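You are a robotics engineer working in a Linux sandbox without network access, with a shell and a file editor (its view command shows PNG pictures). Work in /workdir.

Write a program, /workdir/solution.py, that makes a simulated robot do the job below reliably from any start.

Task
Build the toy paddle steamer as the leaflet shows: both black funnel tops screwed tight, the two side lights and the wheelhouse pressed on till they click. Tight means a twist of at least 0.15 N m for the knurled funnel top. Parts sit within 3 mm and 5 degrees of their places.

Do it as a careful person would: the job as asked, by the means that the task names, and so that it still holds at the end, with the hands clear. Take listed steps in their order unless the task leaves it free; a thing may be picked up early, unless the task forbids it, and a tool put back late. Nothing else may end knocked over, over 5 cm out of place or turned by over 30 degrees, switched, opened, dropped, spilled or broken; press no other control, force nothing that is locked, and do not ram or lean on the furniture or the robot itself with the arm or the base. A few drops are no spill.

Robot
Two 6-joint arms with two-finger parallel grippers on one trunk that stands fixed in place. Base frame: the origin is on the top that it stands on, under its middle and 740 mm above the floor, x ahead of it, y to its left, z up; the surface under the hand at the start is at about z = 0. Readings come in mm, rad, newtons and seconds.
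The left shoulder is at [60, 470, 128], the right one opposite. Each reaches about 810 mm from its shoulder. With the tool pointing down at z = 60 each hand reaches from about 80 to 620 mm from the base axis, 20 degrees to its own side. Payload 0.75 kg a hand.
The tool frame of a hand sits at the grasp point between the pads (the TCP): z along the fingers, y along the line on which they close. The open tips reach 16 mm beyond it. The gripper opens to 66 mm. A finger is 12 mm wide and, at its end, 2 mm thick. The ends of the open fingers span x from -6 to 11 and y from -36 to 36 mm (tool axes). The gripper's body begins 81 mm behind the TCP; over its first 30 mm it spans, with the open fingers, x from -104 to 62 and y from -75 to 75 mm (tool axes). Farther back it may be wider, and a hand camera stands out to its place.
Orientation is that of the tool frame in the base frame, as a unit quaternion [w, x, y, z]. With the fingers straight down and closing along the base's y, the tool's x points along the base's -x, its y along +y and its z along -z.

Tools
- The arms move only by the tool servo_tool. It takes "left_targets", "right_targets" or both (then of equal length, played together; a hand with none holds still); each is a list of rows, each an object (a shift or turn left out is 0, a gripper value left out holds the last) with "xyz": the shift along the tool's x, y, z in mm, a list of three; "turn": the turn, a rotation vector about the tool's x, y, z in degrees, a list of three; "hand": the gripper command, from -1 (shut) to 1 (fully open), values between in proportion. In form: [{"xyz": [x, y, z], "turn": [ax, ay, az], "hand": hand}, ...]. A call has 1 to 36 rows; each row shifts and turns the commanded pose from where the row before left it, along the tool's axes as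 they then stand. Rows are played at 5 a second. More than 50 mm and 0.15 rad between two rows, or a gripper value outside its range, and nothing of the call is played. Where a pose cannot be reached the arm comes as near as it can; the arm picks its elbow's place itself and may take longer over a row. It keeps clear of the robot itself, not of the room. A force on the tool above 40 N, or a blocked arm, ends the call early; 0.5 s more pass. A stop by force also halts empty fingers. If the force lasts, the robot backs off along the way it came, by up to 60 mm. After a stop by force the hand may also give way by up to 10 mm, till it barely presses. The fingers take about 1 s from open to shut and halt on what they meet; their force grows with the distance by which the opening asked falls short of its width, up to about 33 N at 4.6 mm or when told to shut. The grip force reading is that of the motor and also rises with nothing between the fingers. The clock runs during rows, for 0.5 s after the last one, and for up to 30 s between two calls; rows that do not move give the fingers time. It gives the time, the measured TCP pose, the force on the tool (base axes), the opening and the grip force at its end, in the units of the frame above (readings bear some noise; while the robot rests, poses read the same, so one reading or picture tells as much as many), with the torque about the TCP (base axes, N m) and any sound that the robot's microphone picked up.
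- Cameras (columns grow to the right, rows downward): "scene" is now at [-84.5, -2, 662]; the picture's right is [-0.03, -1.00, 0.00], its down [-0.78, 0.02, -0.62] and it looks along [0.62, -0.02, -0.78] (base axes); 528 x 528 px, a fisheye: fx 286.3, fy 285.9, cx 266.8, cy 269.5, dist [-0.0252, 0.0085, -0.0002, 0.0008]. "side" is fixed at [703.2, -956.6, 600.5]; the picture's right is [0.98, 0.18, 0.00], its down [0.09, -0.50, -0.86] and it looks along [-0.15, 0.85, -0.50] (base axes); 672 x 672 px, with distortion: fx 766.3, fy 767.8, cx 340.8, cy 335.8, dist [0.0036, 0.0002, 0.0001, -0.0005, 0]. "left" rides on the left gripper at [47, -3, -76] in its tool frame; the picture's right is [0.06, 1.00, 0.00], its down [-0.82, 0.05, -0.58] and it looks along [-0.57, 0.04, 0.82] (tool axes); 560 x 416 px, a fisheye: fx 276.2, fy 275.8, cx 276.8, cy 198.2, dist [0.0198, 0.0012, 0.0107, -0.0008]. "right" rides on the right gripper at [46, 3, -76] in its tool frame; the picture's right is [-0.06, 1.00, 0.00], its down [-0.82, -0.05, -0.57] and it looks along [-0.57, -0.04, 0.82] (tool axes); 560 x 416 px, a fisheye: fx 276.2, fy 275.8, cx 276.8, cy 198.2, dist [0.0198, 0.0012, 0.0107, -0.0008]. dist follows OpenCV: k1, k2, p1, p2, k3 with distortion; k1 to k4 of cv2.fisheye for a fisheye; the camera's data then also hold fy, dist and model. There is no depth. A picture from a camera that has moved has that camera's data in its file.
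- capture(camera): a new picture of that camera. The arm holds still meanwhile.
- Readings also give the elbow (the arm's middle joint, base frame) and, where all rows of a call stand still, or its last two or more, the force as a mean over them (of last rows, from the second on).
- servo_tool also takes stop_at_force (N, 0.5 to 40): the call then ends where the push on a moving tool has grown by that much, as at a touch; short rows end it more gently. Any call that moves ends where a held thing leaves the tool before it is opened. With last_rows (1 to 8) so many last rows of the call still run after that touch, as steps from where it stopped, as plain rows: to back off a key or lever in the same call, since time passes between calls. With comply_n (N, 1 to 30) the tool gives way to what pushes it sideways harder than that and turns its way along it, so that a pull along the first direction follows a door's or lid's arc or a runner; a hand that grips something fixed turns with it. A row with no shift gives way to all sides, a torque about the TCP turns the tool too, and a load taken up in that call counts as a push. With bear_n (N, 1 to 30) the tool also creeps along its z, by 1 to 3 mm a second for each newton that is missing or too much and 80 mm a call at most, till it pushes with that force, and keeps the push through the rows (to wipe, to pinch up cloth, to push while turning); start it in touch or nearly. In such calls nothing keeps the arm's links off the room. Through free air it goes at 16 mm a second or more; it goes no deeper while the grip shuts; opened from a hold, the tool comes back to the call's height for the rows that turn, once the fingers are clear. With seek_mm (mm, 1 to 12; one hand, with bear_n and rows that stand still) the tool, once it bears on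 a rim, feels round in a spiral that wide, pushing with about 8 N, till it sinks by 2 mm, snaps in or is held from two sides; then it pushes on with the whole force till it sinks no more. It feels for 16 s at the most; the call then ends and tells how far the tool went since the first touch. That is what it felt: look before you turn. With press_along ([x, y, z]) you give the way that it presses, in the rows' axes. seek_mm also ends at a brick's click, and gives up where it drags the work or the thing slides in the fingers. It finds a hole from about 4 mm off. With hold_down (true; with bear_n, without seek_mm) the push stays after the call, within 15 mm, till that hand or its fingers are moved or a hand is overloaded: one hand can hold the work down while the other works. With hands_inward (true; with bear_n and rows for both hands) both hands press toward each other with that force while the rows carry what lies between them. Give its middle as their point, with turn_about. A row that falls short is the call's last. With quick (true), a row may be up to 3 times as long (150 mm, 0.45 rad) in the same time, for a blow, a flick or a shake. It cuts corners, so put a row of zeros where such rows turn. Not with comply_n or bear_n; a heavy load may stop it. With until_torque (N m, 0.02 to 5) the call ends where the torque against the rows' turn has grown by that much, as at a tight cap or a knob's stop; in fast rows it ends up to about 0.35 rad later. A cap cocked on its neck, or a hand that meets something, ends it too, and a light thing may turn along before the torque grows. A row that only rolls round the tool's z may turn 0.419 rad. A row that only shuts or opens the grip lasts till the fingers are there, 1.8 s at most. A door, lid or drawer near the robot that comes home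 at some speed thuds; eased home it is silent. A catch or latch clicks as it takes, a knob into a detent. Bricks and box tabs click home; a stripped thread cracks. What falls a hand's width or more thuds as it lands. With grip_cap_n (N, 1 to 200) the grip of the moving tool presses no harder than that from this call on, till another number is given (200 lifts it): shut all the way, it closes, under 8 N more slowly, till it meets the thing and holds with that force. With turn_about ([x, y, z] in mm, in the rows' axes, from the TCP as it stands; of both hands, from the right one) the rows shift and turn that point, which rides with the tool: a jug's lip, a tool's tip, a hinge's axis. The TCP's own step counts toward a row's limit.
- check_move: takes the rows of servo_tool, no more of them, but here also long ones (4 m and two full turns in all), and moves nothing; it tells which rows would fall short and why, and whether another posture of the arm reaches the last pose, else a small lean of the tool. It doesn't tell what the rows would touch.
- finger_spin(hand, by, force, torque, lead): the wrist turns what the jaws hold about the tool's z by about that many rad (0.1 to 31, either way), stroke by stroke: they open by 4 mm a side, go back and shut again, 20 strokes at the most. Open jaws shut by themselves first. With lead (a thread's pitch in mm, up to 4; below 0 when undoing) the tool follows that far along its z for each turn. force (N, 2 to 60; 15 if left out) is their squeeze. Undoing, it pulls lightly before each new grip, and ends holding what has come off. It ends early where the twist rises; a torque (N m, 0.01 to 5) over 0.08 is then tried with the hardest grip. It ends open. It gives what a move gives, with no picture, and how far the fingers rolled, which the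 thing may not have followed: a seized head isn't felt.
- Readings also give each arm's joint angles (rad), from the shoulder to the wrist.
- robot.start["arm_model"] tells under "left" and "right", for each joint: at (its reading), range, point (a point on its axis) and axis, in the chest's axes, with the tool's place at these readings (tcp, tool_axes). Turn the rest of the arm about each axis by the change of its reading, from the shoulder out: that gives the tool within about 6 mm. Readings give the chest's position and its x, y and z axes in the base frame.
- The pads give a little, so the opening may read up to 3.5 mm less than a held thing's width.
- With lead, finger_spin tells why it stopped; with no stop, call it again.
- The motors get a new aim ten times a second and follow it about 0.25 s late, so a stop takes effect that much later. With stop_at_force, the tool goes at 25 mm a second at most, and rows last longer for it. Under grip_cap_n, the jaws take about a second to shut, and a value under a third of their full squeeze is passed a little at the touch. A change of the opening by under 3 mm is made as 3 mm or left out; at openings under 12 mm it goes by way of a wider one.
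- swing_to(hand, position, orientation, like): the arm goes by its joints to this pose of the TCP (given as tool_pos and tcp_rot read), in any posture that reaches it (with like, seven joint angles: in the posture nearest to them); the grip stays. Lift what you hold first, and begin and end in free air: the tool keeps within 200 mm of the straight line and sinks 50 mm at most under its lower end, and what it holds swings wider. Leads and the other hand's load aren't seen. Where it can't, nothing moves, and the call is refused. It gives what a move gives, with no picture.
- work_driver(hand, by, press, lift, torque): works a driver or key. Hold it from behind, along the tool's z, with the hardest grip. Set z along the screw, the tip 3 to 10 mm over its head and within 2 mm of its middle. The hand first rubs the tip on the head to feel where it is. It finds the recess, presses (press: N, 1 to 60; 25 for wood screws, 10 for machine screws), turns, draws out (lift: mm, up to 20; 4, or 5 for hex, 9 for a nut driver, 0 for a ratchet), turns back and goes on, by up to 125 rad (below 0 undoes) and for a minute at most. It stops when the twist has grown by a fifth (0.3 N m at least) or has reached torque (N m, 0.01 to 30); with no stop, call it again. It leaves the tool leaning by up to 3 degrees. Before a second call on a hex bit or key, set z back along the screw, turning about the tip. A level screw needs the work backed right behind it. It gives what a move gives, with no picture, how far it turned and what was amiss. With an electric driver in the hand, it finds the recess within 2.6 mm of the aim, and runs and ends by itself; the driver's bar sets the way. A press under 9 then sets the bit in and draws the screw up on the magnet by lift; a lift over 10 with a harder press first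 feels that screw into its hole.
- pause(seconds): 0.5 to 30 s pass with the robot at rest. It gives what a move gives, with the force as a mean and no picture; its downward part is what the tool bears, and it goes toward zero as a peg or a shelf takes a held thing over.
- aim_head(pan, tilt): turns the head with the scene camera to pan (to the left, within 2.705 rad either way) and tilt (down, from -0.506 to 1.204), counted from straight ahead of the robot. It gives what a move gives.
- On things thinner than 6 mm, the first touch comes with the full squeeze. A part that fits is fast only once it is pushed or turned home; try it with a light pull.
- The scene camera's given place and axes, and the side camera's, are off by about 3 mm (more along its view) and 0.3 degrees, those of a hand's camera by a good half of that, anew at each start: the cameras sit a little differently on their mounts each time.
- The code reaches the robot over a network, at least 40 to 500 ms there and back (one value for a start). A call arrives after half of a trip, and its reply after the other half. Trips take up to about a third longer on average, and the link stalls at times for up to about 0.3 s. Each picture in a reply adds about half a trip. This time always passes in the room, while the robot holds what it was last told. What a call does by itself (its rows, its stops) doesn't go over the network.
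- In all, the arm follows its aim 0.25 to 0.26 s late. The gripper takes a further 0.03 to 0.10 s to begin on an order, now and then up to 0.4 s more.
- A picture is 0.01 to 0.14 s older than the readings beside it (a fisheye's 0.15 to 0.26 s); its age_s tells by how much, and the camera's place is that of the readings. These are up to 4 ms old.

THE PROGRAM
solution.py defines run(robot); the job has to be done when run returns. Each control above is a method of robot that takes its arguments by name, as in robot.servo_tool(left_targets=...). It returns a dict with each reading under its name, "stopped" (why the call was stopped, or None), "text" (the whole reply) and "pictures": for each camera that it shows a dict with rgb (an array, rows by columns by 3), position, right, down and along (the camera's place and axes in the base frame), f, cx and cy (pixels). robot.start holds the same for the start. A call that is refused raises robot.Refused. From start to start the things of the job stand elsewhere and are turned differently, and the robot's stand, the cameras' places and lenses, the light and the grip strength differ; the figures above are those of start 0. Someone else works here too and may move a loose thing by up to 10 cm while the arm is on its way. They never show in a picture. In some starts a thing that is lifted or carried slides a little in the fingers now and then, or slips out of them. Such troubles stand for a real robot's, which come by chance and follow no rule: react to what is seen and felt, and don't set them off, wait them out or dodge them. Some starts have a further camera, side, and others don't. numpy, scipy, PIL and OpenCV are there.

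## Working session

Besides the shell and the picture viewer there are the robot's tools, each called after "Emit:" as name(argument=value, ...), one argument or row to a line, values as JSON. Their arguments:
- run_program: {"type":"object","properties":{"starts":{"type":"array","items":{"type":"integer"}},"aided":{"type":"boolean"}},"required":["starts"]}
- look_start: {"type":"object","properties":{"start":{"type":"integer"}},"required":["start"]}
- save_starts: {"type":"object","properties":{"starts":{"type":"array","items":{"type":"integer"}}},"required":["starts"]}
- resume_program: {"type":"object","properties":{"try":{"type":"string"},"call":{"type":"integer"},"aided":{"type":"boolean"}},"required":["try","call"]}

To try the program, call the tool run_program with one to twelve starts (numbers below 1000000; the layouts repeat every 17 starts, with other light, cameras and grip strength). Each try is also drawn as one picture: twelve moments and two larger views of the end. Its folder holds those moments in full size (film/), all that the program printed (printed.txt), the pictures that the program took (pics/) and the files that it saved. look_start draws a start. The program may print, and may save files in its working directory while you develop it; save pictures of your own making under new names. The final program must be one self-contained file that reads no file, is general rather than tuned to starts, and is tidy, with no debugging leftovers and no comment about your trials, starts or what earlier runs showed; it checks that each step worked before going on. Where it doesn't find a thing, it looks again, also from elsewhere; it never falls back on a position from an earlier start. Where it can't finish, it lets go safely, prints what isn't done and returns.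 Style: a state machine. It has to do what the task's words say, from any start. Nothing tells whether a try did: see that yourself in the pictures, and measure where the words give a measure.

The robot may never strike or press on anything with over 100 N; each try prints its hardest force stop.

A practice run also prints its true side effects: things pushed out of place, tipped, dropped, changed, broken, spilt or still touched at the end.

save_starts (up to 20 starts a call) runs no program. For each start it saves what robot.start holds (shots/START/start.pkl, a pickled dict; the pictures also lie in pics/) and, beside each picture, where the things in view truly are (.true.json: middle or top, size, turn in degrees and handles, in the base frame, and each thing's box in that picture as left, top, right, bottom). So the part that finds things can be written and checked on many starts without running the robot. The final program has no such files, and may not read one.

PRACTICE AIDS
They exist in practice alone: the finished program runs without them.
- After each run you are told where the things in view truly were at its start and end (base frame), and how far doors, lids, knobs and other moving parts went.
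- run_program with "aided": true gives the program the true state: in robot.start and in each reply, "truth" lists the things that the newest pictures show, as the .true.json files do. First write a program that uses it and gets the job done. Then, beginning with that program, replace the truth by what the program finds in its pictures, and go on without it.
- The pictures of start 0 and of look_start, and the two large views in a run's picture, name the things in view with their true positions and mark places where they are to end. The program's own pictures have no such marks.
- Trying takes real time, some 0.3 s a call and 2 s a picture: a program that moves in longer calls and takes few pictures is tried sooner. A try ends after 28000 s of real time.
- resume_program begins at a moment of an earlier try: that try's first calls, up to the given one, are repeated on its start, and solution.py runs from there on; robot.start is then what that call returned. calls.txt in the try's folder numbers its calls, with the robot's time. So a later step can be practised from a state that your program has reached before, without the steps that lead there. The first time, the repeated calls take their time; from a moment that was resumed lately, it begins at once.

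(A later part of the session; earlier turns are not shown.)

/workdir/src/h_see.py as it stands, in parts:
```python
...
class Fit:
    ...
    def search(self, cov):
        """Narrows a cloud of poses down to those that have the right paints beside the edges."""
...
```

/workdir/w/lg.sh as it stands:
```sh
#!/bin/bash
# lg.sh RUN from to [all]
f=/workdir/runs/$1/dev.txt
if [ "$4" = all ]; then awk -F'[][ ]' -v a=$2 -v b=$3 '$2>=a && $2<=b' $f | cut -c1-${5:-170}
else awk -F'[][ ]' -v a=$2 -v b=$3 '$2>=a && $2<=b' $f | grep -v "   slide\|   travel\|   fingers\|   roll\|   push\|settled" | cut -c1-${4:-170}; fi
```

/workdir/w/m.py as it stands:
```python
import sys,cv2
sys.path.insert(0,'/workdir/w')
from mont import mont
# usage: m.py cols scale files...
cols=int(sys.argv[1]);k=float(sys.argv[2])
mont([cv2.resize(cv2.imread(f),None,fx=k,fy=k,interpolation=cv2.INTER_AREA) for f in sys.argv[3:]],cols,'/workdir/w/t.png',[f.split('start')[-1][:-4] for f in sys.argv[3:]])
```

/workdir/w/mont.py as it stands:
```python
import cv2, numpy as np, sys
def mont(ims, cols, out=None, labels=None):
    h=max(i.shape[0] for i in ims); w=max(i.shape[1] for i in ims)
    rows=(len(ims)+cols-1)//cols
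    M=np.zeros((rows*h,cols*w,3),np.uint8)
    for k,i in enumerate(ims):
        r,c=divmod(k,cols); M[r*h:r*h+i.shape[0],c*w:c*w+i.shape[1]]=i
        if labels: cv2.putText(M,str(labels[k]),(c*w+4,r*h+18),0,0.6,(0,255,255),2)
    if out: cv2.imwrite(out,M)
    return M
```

```bash
cd /workdir/w; ./lg.sh 021_start20 425 690 170 | grep -v "course None\|^\[[0-9 ]*\] RECOVER" | cut -c1-150 | head -70
```

```text
[425 645]   look v084 left hull:0.71 deck:0.62 roof:0.86 cabin:0.62 paddlew:0.73 mast:0.72 foretop:0.88 afttop:0.90 aftfunn:0.72 forefun:0.78 sailor:0
[425 645]   plan aft funnel left cost 0.6 lean 0 griptilt 0 w 23.6 at [443. 247.  41.] stop None 0.3s
[425 645] TAKE aft funnel try 1.0 h -79.5 [460.6 120.1  10.2]
[428 649]   look v085 left hull:0.73 deck:0.48 roof:0.89 cabin:0.50 mast:0.70 paddlew:0.61 aftfunn:0.68 forefun:0.60 foretop:0.86 sailor:0.79 captain:
[436 658]   look v086 left hull:0.66 deck:0.51 roof:0.90 mast:0.69 aftfunn:0.62 forefun:0.45 foretop:0.85 sailor:0.82 captain:0.73 redligh:0.44! small
[436 658] INSERT aft funnel try 1.0 h -56.8 [460.6 120.1  10.2]
[439 664]   look v087 left hull:0.67 deck:0.66 roof:0.64 aftfunn:0.78 paddlew:0.61 forefun:0.73 redligh:0.42! greenli:0.67 bigtray:0.20!
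[442 666]   look v088 left hull:0.63 deck:0.68 roof:0.65 aftfunn:0.79 paddlew:0.57 forefun:0.63 redligh:0.35! bigtray:0.51
[452 676]   lower from 51.0 to 0.0 False h 40.7 xy [ 0.1 -0.9]
[455 678]   look v089 left hull:0.61 deck:0.69 roof:0.66 aftfunn:0.74 paddlew:0.59 forefun:0.66 redligh:0.36!
[459 683]   lower from 40.7 to 0.0 False h 40.5 xy [ 0.1 -0.7]
[462 685]   look v090 left hull:0.61 deck:0.68 roof:0.68 aftfunn:0.72 paddlew:0.58 forefun:0.63 redligh:0.39! bigtray:0.82
[468 691]   lower from 40.5 to 0.0 False h 40.5 xy [ 0.2 -1.3]
[471 693]   look v091 left hull:0.62 deck:0.68 roof:0.69 aftfunn:0.77 paddlew:0.55 forefun:0.65 redligh:0.36! bigtray:0.37 smalltr:0.51
[476 699]   lower from 40.5 to 0.0 False h 40.5 xy [-0.1  0.6]
[479 701]   look v092 left hull:0.62 deck:0.66 roof:0.66 aftfunn:0.73 paddlew:0.47 forefun:0.70 redligh:0.38! bigtray:0.77
[485 707]   lower from 40.5 to 0.0 False h 40.6 xy [ 0.3 -0.8]
[488 709]   look v093 left hull:0.62 deck:0.64 roof:0.67 aftfunn:0.76 paddlew:0.58 forefun:0.65 redligh:0.42! bigtray:0.50 smalltr:0.51
[495 716]   lower from 40.6 to 0.0 False h 40.5 xy [0.1 0.4]
[498 718]   look v094 left hull:0.61 deck:0.66 roof:0.65 aftfunn:0.70 paddlew:0.58 forefun:0.68 redligh:0.42! bigtray:0.46
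[502 723]   lower from 40.5 to 0.0 False h 40.5 xy [ 0.  -2.3]
[505 725]   look v095 left hull:0.62 deck:0.68 roof:0.67 aftfunn:0.74 paddlew:0.58 forefun:0.58 redligh:0.37! smalltr:0.45
[513 733]   lower from 40.5 to 0.0 False h 40.5 xy [0.9 2. ]
[516 735]   look v096 left hull:0.60 deck:0.64 roof:0.64 aftfunn:0.73 paddlew:0.61 forefun:0.51 redligh:0.38! bigtray:0.28!
[519 738]   lower from 40.5 to 0.0 False h 40.6 xy [ 0.2 -0.9]
[520 739] SETBACK the part does not go in
[523 742]   look v097 left hull:0.64 deck:0.61 roof:0.60 aftfunn:0.79 paddlew:0.64 forefun:0.38! redligh:0.43! bigtray:0.83
[523 742] INSERT aft funnel try 2.0 h 69.4 [460.5 120.5  10. ]
[526 744]   look v098 left hull:0.64 deck:0.61 roof:0.59 aftfunn:0.77 paddlew:0.60 forefun:0.33! redligh:0.37! greenli:0.76 bigtray:0.47
[529 747]   look v099 left hull:0.61 deck:0.60 roof:0.63 aftfunn:0.76 paddlew:0.60 forefun:0.25! redligh:0.44! bigtray:0.49
[535 754]   lower from 51.0 to 0.0 False h 40.5 xy [0.2 0.2]
[538 756]   look v100 left hull:0.59 deck:0.62 roof:0.63 aftfunn:0.72 paddlew:0.55 forefun:0.17! redligh:0.34! bigtray:0.19!
[542 760]   lower from 40.5 to 0.0 False h 40.4 xy [ 0.2 -0.1]
[545 762]   look v101 left hull:0.60 deck:0.64 roof:0.64 aftfunn:0.71 paddlew:0.56 forefun:0.16! redligh:0.34! smalltr:0.47
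[549 766]   lower from 40.4 to 0.0 False h 40.5 xy [ 0.8 -1.6]
[552 768]   look v102 left hull:0.62 deck:0.61 roof:0.64 aftfunn:0.69 paddlew:0.57 forefun:0.11! redligh:0.32! bigtray:0.83
[557 774]   lower from 40.5 to 0.0 False h 40.5 xy [-0.2  1.3]
[560 776]   look v103 left hull:0.60 deck:0.60 roof:0.63 aftfunn:0.71 paddlew:0.58 forefun:0.09! redligh:0.34! bigtray:0.45
[564 781]   lower from 40.5 to 0.0 False h 40.7 xy [ 0.5 -0.4]
[567 783]   look v104 left hull:0.59 deck:0.62 roof:0.64 aftfunn:0.71 paddlew:0.58 forefun:0.11! redligh:0.35! bigtray:0.09!
[571 787]   lower from 40.7 to 0.0 False h 40.7 xy [ 0.1 -0.2]
[574 789]   look v105 left hull:0.60 deck:0.61 roof:0.63 aftfunn:0.70 paddlew:0.55 forefun:0.08! redligh:0.33! bigtray:0.51
[578 794]   lower from 40.7 to 0.0 False h 40.5 xy [ 0.2 -1.7]
[581 796]   look v106 left hull:0.62 deck:0.64 roof:0.64 aftfunn:0.67 paddlew:0.56 forefun:0.15! redligh:0.34! bigtray:0.17!
[586 801]   lower from 40.5 to 0.0 False h 40.7 xy [0.4 1.8]
[589 803]   look v107 left hull:0.60 deck:0.58 roof:0.61 aftfunn:0.70 paddlew:0.59 forefun:0.07! redligh:0.42! bigtray:0.81
[593 808]   lower from 40.7 to 0.0 False h 40.6 xy [ 0.2 -0.2]
[594 809] SETBACK the part does not go in
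[597 812]   look v108 left hull:0.63 deck:0.57 roof:0.56 aftfunn:0.73 paddlew:0.62 forefun:0.09! redligh:0.46 bigtray:0.56 -['fore funnel']
[597 812] SET_DOWN aft funnel try 3.0 h 71.1 [460.5 120.6   9.8]
[600 818]   look v109 left hull:0.58 deck:0.34! roof:0.85 aftfunn:0.70 foretop:0.89 redligh:0.29! smalltr:0.62
[607 827]   look v110 left hull:0.59 deck:0.23! roof:0.84 cabin:0.53 aftfunn:0.72 foretop:0.88 captain:0.77 redligh:0.33! smalltr:0.61
[607 827] CHOOSE aft funnel try 3.0 h -83.6 [460.5 121.3   9.9]
[607 827]   course (19, [array([460., 121.,  10.]), array([352.,  73.,  82.])]) cost now 16.8 0.4s
[607 827] TOW aft funnel try 4.0 h -83.6 [460.5 121.3   9.9]
[607 827]   towing hull left cost 2.9 lean 10 griptilt 10 w 9.1 at [488. 125. 106.] stop None (19, [array([460., 121.,  10.]), array([352.,  73.,  82.
[610 834]   look v111 left hull:0.62 deck:0.40 roof:0.72 cabin:0.53 paddlew:0.57 redligh:0.47 bigtray:0.73 smalltr:0.43
[626 862]   look v112 left hull:0.65 deck:0.43 roof:0.79 cabin:0.61 paddlew:0.63 mast:0.76 aftfunn:0.73 foretop:0.94 redligh:0.57 smalltr:0.36 bigtray
[626 862] CHOOSE aft funnel try 3.0 h -83.6 [352.   71.1  81.1]
[626 862] INSPECT aft funnel try 4.0 h -83.6 [352.   71.1  81.1]
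[629 868]   look v113 left hull:0.58 deck:0.68 roof:0.84 mast:0.74 aftfunn:0.76 foretop:0.83 captain:0.76 redligh:0.77 smalltr:0.57 bigtray:0.77 foref
[629 868]   plan aft funnel left cost 1.2 lean 0 griptilt 0 w 23.6 at [354. 258.  37.] stop None 0.3s
[629 868] TAKE aft funnel try 4.0 h -83.6 [352.   71.1  81.1]
[632 871]   look v114 left hull:0.58 deck:0.67 forefun:0.62 aftfunn:0.69 foretop:0.88 afttop:0.96 captain:0.78 smalltr:0.54 bigtray:0.76
[640 880]   look v115 left hull:0.55 aftfunn:0.71 forefun:0.56 foretop:0.88 captain:0.74 smalltr:0.50
[640 880] INSERT aft funnel try 4.0 h -61.4 [351.8  71.3  81.1]
[643 886]   look v116 left hull:0.61 aftfunn:0.78 paddlew:0.72 bigtray:0.61
[646 888]   look v117 left hull:0.61 aftfunn:0.76 paddlew:0.74 bigtray:0.48
[654 898]   lower from 51.0 to 0.0 True h 0.8 xy [ 0.4 -0.7]
[654 898] RELEASE aft funnel try 4.0 h 0.8 [351.8  71.3  81. ]
```

```bash
cd /workdir/w; r=../runs/021_start20; python m.py 2 0.6 $r/v084.jpg $r/v088.jpg $r/v090.jpg $r/v107.jpg; ./lg.sh 021_start20 443 460 all 150; grep -n "course" $r/dev.txt | cut -c1-160; cat $r/printed.txt
```

```text
[443 667]     slide l by [-0.6 -0.1 -3.9] off [-1.1 -0.9 -0.1] ang 4 F [ 13.  -14.    4.3]
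[446 670]     slide l by [-0.5  0.4  1.6] off [ 0.2  1.  -1.7] ang 6 F [-3.3  1.3 -5.5]
[447 671]     slide l by [-0.2 -1.   1.7] off [ 0.8  1.  -0.6] ang 2 F [-1.3  0.3 -5.5]
[449 672]     settled 0.5 in 6 off [-0.7 -0.9  0.2] ang 14
[450 674]     slide l by [-0.  -0.  -7.7] off [ 0.1 -0.1 -0. ] ang 2 F [ 12.9 -14.    4.9] touch
[451 675]     slide l by [  0.4   0.7 -14.3] off [-0.1 -0.6  8.9] ang 16 F [ 10.2 -10.5   8.3] touch
[452 676]     push 5 moved [-0.1 -0.   0.1] F [-4.1  3.9  5.6]
[452 676]   lower from 51.0 to 0.0 False h 40.7 xy [ 0.1 -0.9]
[453 677]     slide l by [-0. -0.  6.] off [-1.   0.5 -4.9] ang 9 F [-9.4  9.8 -5.7] touch
[455 678]   look v089 left hull:0.61 deck:0.69 roof:0.66 aftfunn:0.74 paddlew:0.59 forefun:0.66 redligh:0.36!
[456 680]     slide l by [-0.3 -0.3 -0. ] off [-0.3  0.5 -0.2] ang 6 F [-12.1  12.4  -5. ]
[457 680]     settled 0.5 in 1 off [-0.3 -0.1  0. ] ang 3
[458 682]     slide l by [-0.  -0.  -7.5] off [ 0.3 -0.3  4.8] ang 10 F [ 11.7 -12.2   7.7] touch
[459 683]     push 5 moved [0.  0.1 0.1] F [ 6.7 -6.2 14.6]
[459 683]   lower from 40.7 to 0.0 False h 40.5 xy [ 0.1 -0.7]
[460 684]     slide l by [-0. -0.  6.] off [-0.2  0.2 -0.8] ang 6 F [-13.3  13.6  -4.7] touch
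43:[56 112]   course (19, [array([ 542.,  -38., -169.]), array([350., -14.,  89.])]) cost now 25.4 0.4s
64:[73 147]   course None cost now 3.5 0.4s
80:[86 170]   course None cost now 3.6 0.4s
115:[114 212]   course None cost now 3.5 0.4s
150:[140 248]   course None cost now 3.5 0.4s
176:[162 290]   course None cost now 3.5 0.4s
201:[185 329]   course None cost now 3.6 0.5s
242:[220 373]   course None cost now 3.6 0.4s
295:[265 423]   course None cost now 3.7 0.4s
336:[301 472]   course None cost now 3.6 0.4s
376:[333 521]   course None cost now 3.4 0.4s
448:[405 605]   course (16, [array([349., -11.,  88.]), array([457., 121.,  10.])]) cost now 36.5 0.4s
470:[422 640]   course None cost now 17.3 0.4s
656:[607 827]   course (19, [array([460., 121.,  10.]), array([352.,  73.,  82.])]) cost now 16.8 0.4s
677:[626 862]   course None cost now 7.2 0.4s
714:[658 902]   course None cost now 7.5 0.4s
753:[693 943]   course (6, [array([353.,  71.,  81.]), array([365., 119.,  93.])]) cost now 7.9 0.4s
773:[709 966]   course None cost now 0.0 0.0s
894:[827 1101]   course None cost now 0.0 0.0s
1000:[919 1213]   course None cost now 0.0 0.0s
1039:[952 1252]   course None cost now 0.0 0.0s
1076:[984 1297]   course None cost now 0.0 0.0s
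1123:[1028 1347]   course None cost now 0.0 0.0s
1180:[1087 1411]   course None cost now 0.0 0.0s
setback 79 take boiler the thing is not where it was
setback 520 insert aft funnel the part does not go in
setback 594 insert aft funnel the part does not go in
t 1448 calls 1115 pics 183 real 3430 left 0
```

View /workdir/w/t.png

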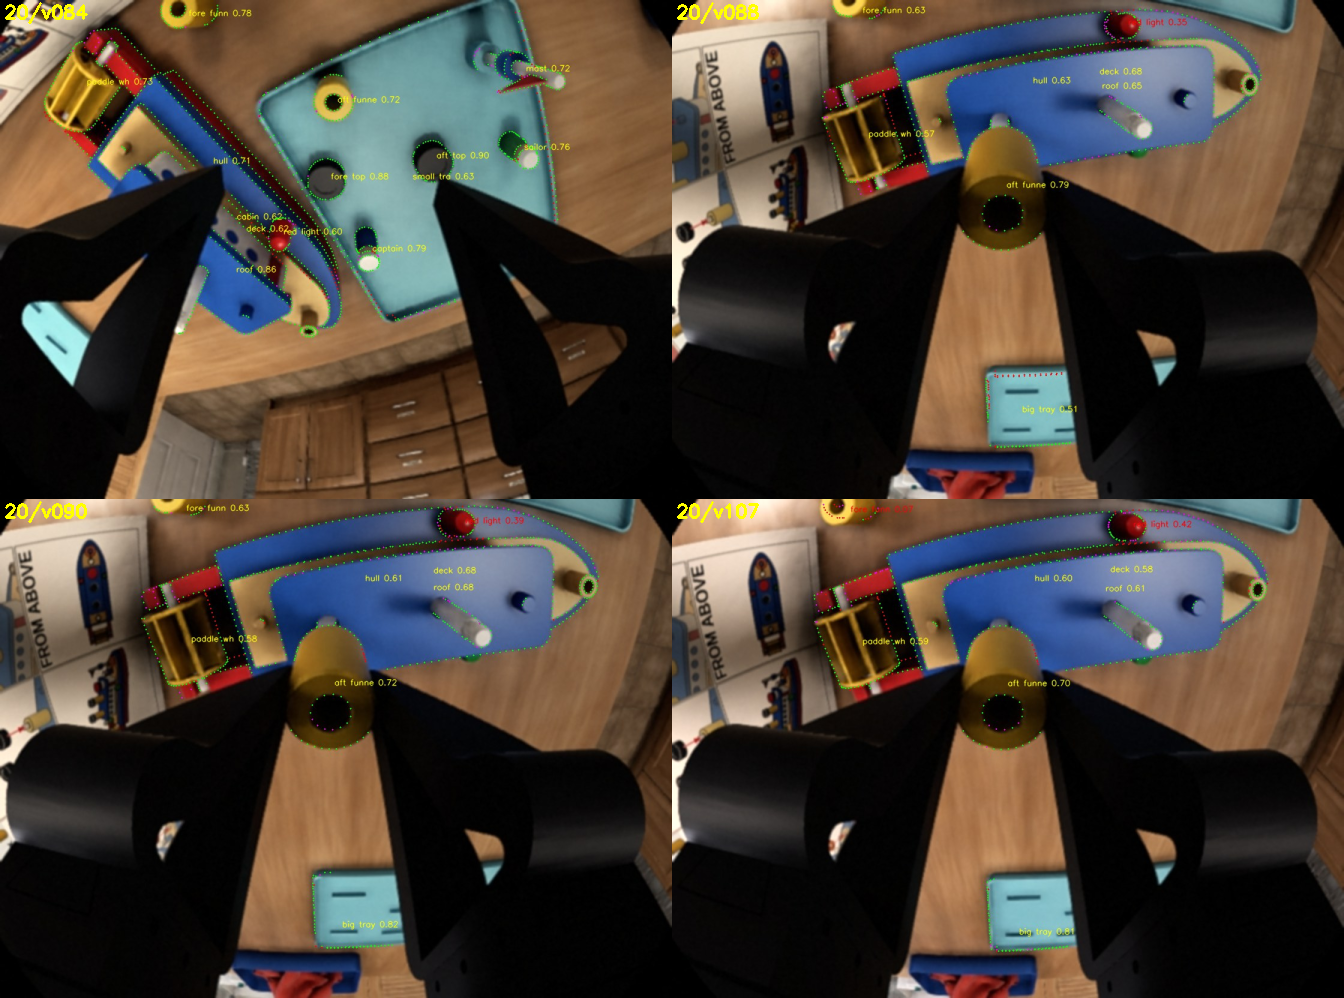

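```bash
cd /workdir/w; cat > stats.py <<'E'
import sys,re,glob,collections
R=collections.defaultdict(list)
for d in sorted(glob.glob('/workdir/runs/%s_*'%sys.argv[1])):
    part=None;cur=[]
    for l in open(d+'/dev.txt'):
        m=re.match(r'\[\d+ \d+\] INSERT (.*) try',l)
        if m: part=m.group(1)
        m=re.search(r'lower from \S+ to \S+ (\w+) h (\S+)',l)
        if m:
            if m.group(1)=='False': cur.append('%.0f'%float(m.group(2)))
            else: R[part].append(d.split('start')[1]+':'+','.join(cur) if cur else '.');cur=[]
for p,v in R.items(): print('%-13s'%p,' '.join(v))
E
python stats.py 021
```

```text
boiler        . . . . . . . . . . . .
paddle wheel  . . . . . . . . . . . .
green light   . . . . . . . 26:9 . .
red light     17:9 18:9 20:9 . . . . . .
deck          17:90 . . . . 24:102 . 26:90 . 29:90
cabin         . 18:82 . . . . . 26:81 . .
roof          . 18:47 20:47,48,48,48 . 23:48 . 25:47 . 28:48 29:47,48,47
fore funnel   17:55,55,55,55,54,55,55,54,54,54,54,55,54,54,54,54,54,54,52,51,51,51,51,51,51,40,40,51,52,52,51,52,52,40,41,41,52,52,52,52,52,41,40,41 . . . . . 25:40,40,41,41,41 . 28:41 .
aft top       . 20:12 . . 24:11,11 . . 28:12 29:10
fore top      . . . . . 24:12,11,11,11 25:12,12 . 28:11,11,11 .
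wheelhouse    . . . . . . 25:10,10 . . .
sailor        . . . . . . . . . .
captain       . . 20:8 . . . . 26:8,8,8 28:7 .
life ring     17:20,20,20,20,20,20,20 18:20,20,20 20:19,19 . . . . 26:20,20,20 . 29:20
mast          . 18:19,19 . . . . . . . .
aft funnel    . 20:41,40,40,40,41,40,40,40,41,40,40,40,40,41,41,40,41,41 . 23:40 . . . 28:40,40,40 .
```

```bash
cd /workdir/w; for a in "24 400 445" "26 268 300" "29 425 450" "25 272 300" "28 305 330"; do set -- $a; echo "== $1"; ./lg.sh 021_start$1 $2 $3 165 | grep -v "course None\|^\[[0-9 ]*\] RECOVER\|CHOOSE\|INSPECT" | head -14; done
```

```text
== 24
[401 678]   look v076 right hull:0.71 roof:0.80 deck:0.52 mast:0.46 aftfunn:0.66 forefun:0.80 redligh:0.59 greenli:0.78 afttop:0.96 liferin:0.58 wheelho:0.73 sailor:
[401 678]   seated True [-0.2  0.5  0.7] 0.4
[405 687]   look v077 left hull:0.51 deck:0.66 roof:0.66 mast:0.63 forefun:0.75 aftfunn:0.85 wheelho:0.67 liferin:0.65 sailor:0.75 greenli:0.57 smalltr:0.52 bigtray:
[405 687]   plan aft funnel left cost 1.3 lean 20 griptilt 20 w 23.6 at [369. 194.  37.] stop None 0.3s
[405 687] TAKE aft funnel try 1.0 h -83.7 [356.1 -23.7  81.5]
[408 692]   look v078 left hull:0.57 deck:0.41 forefun:0.78 aftfunn:0.66 cabin:0.20! roof:0.58 afttop:0.93 liferin:0.46! redligh:0.50 greenli:0.87 smalltr:0.53 bigtr
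[415 700]   look v079 left hull:0.74 aftfunn:0.62 deck:0.53 forefun:0.62 roof:0.53 afttop:0.98 liferin:0.25! greenli:0.82 smalltr:0.59 bigtray:0.26!
[415 700] INSERT aft funnel try 1.0 h -58.3 [356.  -23.7  81.5]
[415 700] SETBACK the part cannot be placed with this grip
[418 704]   look v080 left hull:0.61 aftfunn:0.61 deck:0.67 roof:0.67 forefun:0.68 afttop:0.94 liferin:0.60 greenli:0.87 smalltr:0.61
[418 704] INSERT aft funnel try 2.0 h -33.0 [356.  -23.6  81.5]
[418 704] SETBACK the part cannot be placed with this grip
[421 708]   look v081 left hull:0.46 aftfunn:0.61 roof:0.78 forefun:0.85 afttop:0.95 liferin:0.66 greenli:0.82 bigtray:0.21!
[421 708] SET_DOWN aft funnel try 3.0 h -8.1 [356.  -23.7  81.5]
== 26
[268 420] VERIFY red light try 3.0 h 0.0 [348.5  16.6  88.8]
[270 422]   look v053 left hull:0.52 boiler:0.81 roof:0.78 cabin:0.63 redligh:0.69 bigtray:0.59
[274 430]   look v054 right deck:0.94 hull:0.45 roof:0.77 cabin:0.82 paddlew:0.55 bigtray:0.62
[274 430]   plan deck right cost 3.9 lean 15 griptilt 10 w 58.4 at [ 390. -343.   30.] stop None 0.7s
[274 430] TAKE deck try 1.0 h -22.8 [348.9  16.7  88.7]
[277 435]   look v055 right deck:0.85 roof:0.79 cabin:0.86 hull:0.55 paddlew:0.64 boiler:0.64 mast:0.43! forefun:0.45! aftfunn:0.61 bigtray:0.69 smalltr:0.71
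[284 444]   look v056 right deck:0.75 roof:0.81 hull:0.54 cabin:0.83 paddlew:0.75 boiler:0.73 mast:0.41! forefun:0.63 aftfunn:0.65 bigtray:0.59 smalltr:0.66
[284 444] INSERT deck try 1.0 h 1.9 [348.8  16.7  88.7]
[284 444] SETBACK the part cannot be placed with this grip
[287 447]   look v057 right deck:0.73 roof:0.83 hull:0.59 cabin:0.85 paddlew:0.85 boiler:0.72 mast:0.40! forefun:0.72 aftfunn:0.64 bigtray:0.80 smalltr:0.73
[287 447] INSERT deck try 2.0 h 27.7 [348.7  16.7  88.7]
[287 447] SETBACK the part cannot be placed with this grip
[290 451]   look v058 right deck:0.70 roof:0.83 hull:0.56 cabin:0.81 paddlew:0.81 boiler:0.69 mast:0.41! forefun:0.55 aftfunn:0.63 bigtray:0.75 smalltr:0.35
[290 451] SET_DOWN deck try 3.0 h 52.0 [348.6  16.7  88.7]
== 29
[425 606]   look v073 left hull:0.48 roof:0.73 deck:0.30! cabin:0.46 wheelho:0.77 aftfunn:0.81 afttop:0.96 captain:0.78 foretop:0.96 sailor:0.22! liferin:0.72 greenl
[425 606]   plan aft funnel left cost 0.7 lean 10 griptilt 10 w 23.6 at [466. 165.  37.] stop None 0.3s
[425 606] TAKE aft funnel try 1.0 h -83.7 [404.1  65.4 118.1]
[428 610]   hunt hull False [404.1  65.4   2.1]
[428 610]   look v074 left hull:0.23! roof:0.74 deck:0.44! cabin:0.46! aftfunn:0.57 captain:0.70 foretop:0.96 liferin:0.53 smalltr:0.45!
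[435 620]   hunt hull False [404.1  65.3   2.1]
[435 620]   look v075 left hull:0.19! roof:0.73 cabin:0.40! deck:0.51 aftfunn:0.65 greenli:0.59 captain:0.73 smalltr:0.60 -['boiler', 'cabin', 'deck', 'green light',
[435 620] INSERT aft funnel try 1.0 h -58.7 [404.1  65.3 118.1]
[438 627]   look v076 left aftfunn:0.49 afttop:0.96 liferin:0.80 bigtray:0.77 smalltr:0.40 sailor:0.51 +['sailor']
[438 627] SETBACK the boat is not where it was
[441 630]   look v077 left aftfunn:0.48 afttop:0.96 sailor:0.54 liferin:0.83 bigtray:0.77 smalltr:0.26!
[445 636] INSERT aft funnel try 2.0 h 116.8 [403.4  67.1 117.9]
[448 642]   look v078 left hull:0.68 aftfunn:0.68 paddlew:0.34! afttop:0.96 sailor:0.55 liferin:0.78 bigtray:0.78 smalltr:0.48
== 25
[275 543]   look v057 right deck:0.78 hull:0.41 roof:0.76 cabin:0.82 paddlew:0.62 bigtray:0.55
[275 543]   plan deck right cost 4.3 lean 16 griptilt 10 w 58.4 at [ 314. -312.   24.] stop None 0.6s
[275 543] TAKE deck try 1.0 h -26.1 [367.7  27.7  83.3]
[278 548]   look v058 right deck:0.63 roof:0.76 cabin:0.84 bigtray:0.69
[285 560]    !! servo_tool stopped in row 4 (right hand): the held thing left the tool; the commanded pose is now the measured one []
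[286 562]     fix_aim
[286 562] SETBACK stopped in row 4 (right hand): the held thing left the tool; the commanded pose is now the measured one
[291 569]   look v059 right hull:0.48 roof:0.72 cabin:0.69 paddlew:0.52 boiler:0.56 bigtray:0.63
[294 573]   look v060 right hull:0.60 roof:0.78 cabin:0.77 paddlew:0.45! bigtray:0.69
[297 579]   look v061 right roof:0.70 cabin:0.82 hull:0.58 paddlew:0.55 boiler:0.37! mast:0.53 aftfunn:0.52 bigtray:0.70 smalltr:0.79
[300 586]   look v062 right roof:0.81 cabin:0.77 bigtray:0.56
== 28
[306 494]   look v056 right cabin:0.76 roof:0.68 bigtray:0.33
[306 494]   plan cabin right cost 2.4 lean 30 griptilt 30 w 46.4 at [ 617. -382.   38.] stop None 0.1s
[306 494] TAKE cabin try 1.0 h -38.7 [362.6  62.9  88.9]
[309 499]   look v057 right cabin:0.81 roof:0.58 bigtray:0.47 smalltr:0.58
[318 510]   look v058 right cabin:0.61 roof:0.70 bigtray:0.58 smalltr:0.42
[318 510] INSERT cabin try 1.0 h -14.4 [362.6  62.9  88.9]
[319 511]    !! servo_tool stopped in row 1 (right hand): the held thing left the tool; the commanded pose is now the measured one []
[320 512]     fix_aim
[320 512] SETBACK stopped in row 1 (right hand): the held thing left the tool; the commanded pose is now the measured one
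[325 519]   look v059 right roof:0.71 hull:0.42 deck:0.86 bigtray:0.47 cabin:0.74 +['cabin']
[328 523]   look v060 right cabin:0.84 roof:0.70 bigtray:0.40 smalltr:0.33
[328 523]   plan cabin right cost 2.4 lean 30 griptilt 30 w 46.4 at [ 619. -383.   39.] stop None 0.1s
[328 523] TAKE cabin try 2.0 h -38.4 [362.8  63.   88.9]
```

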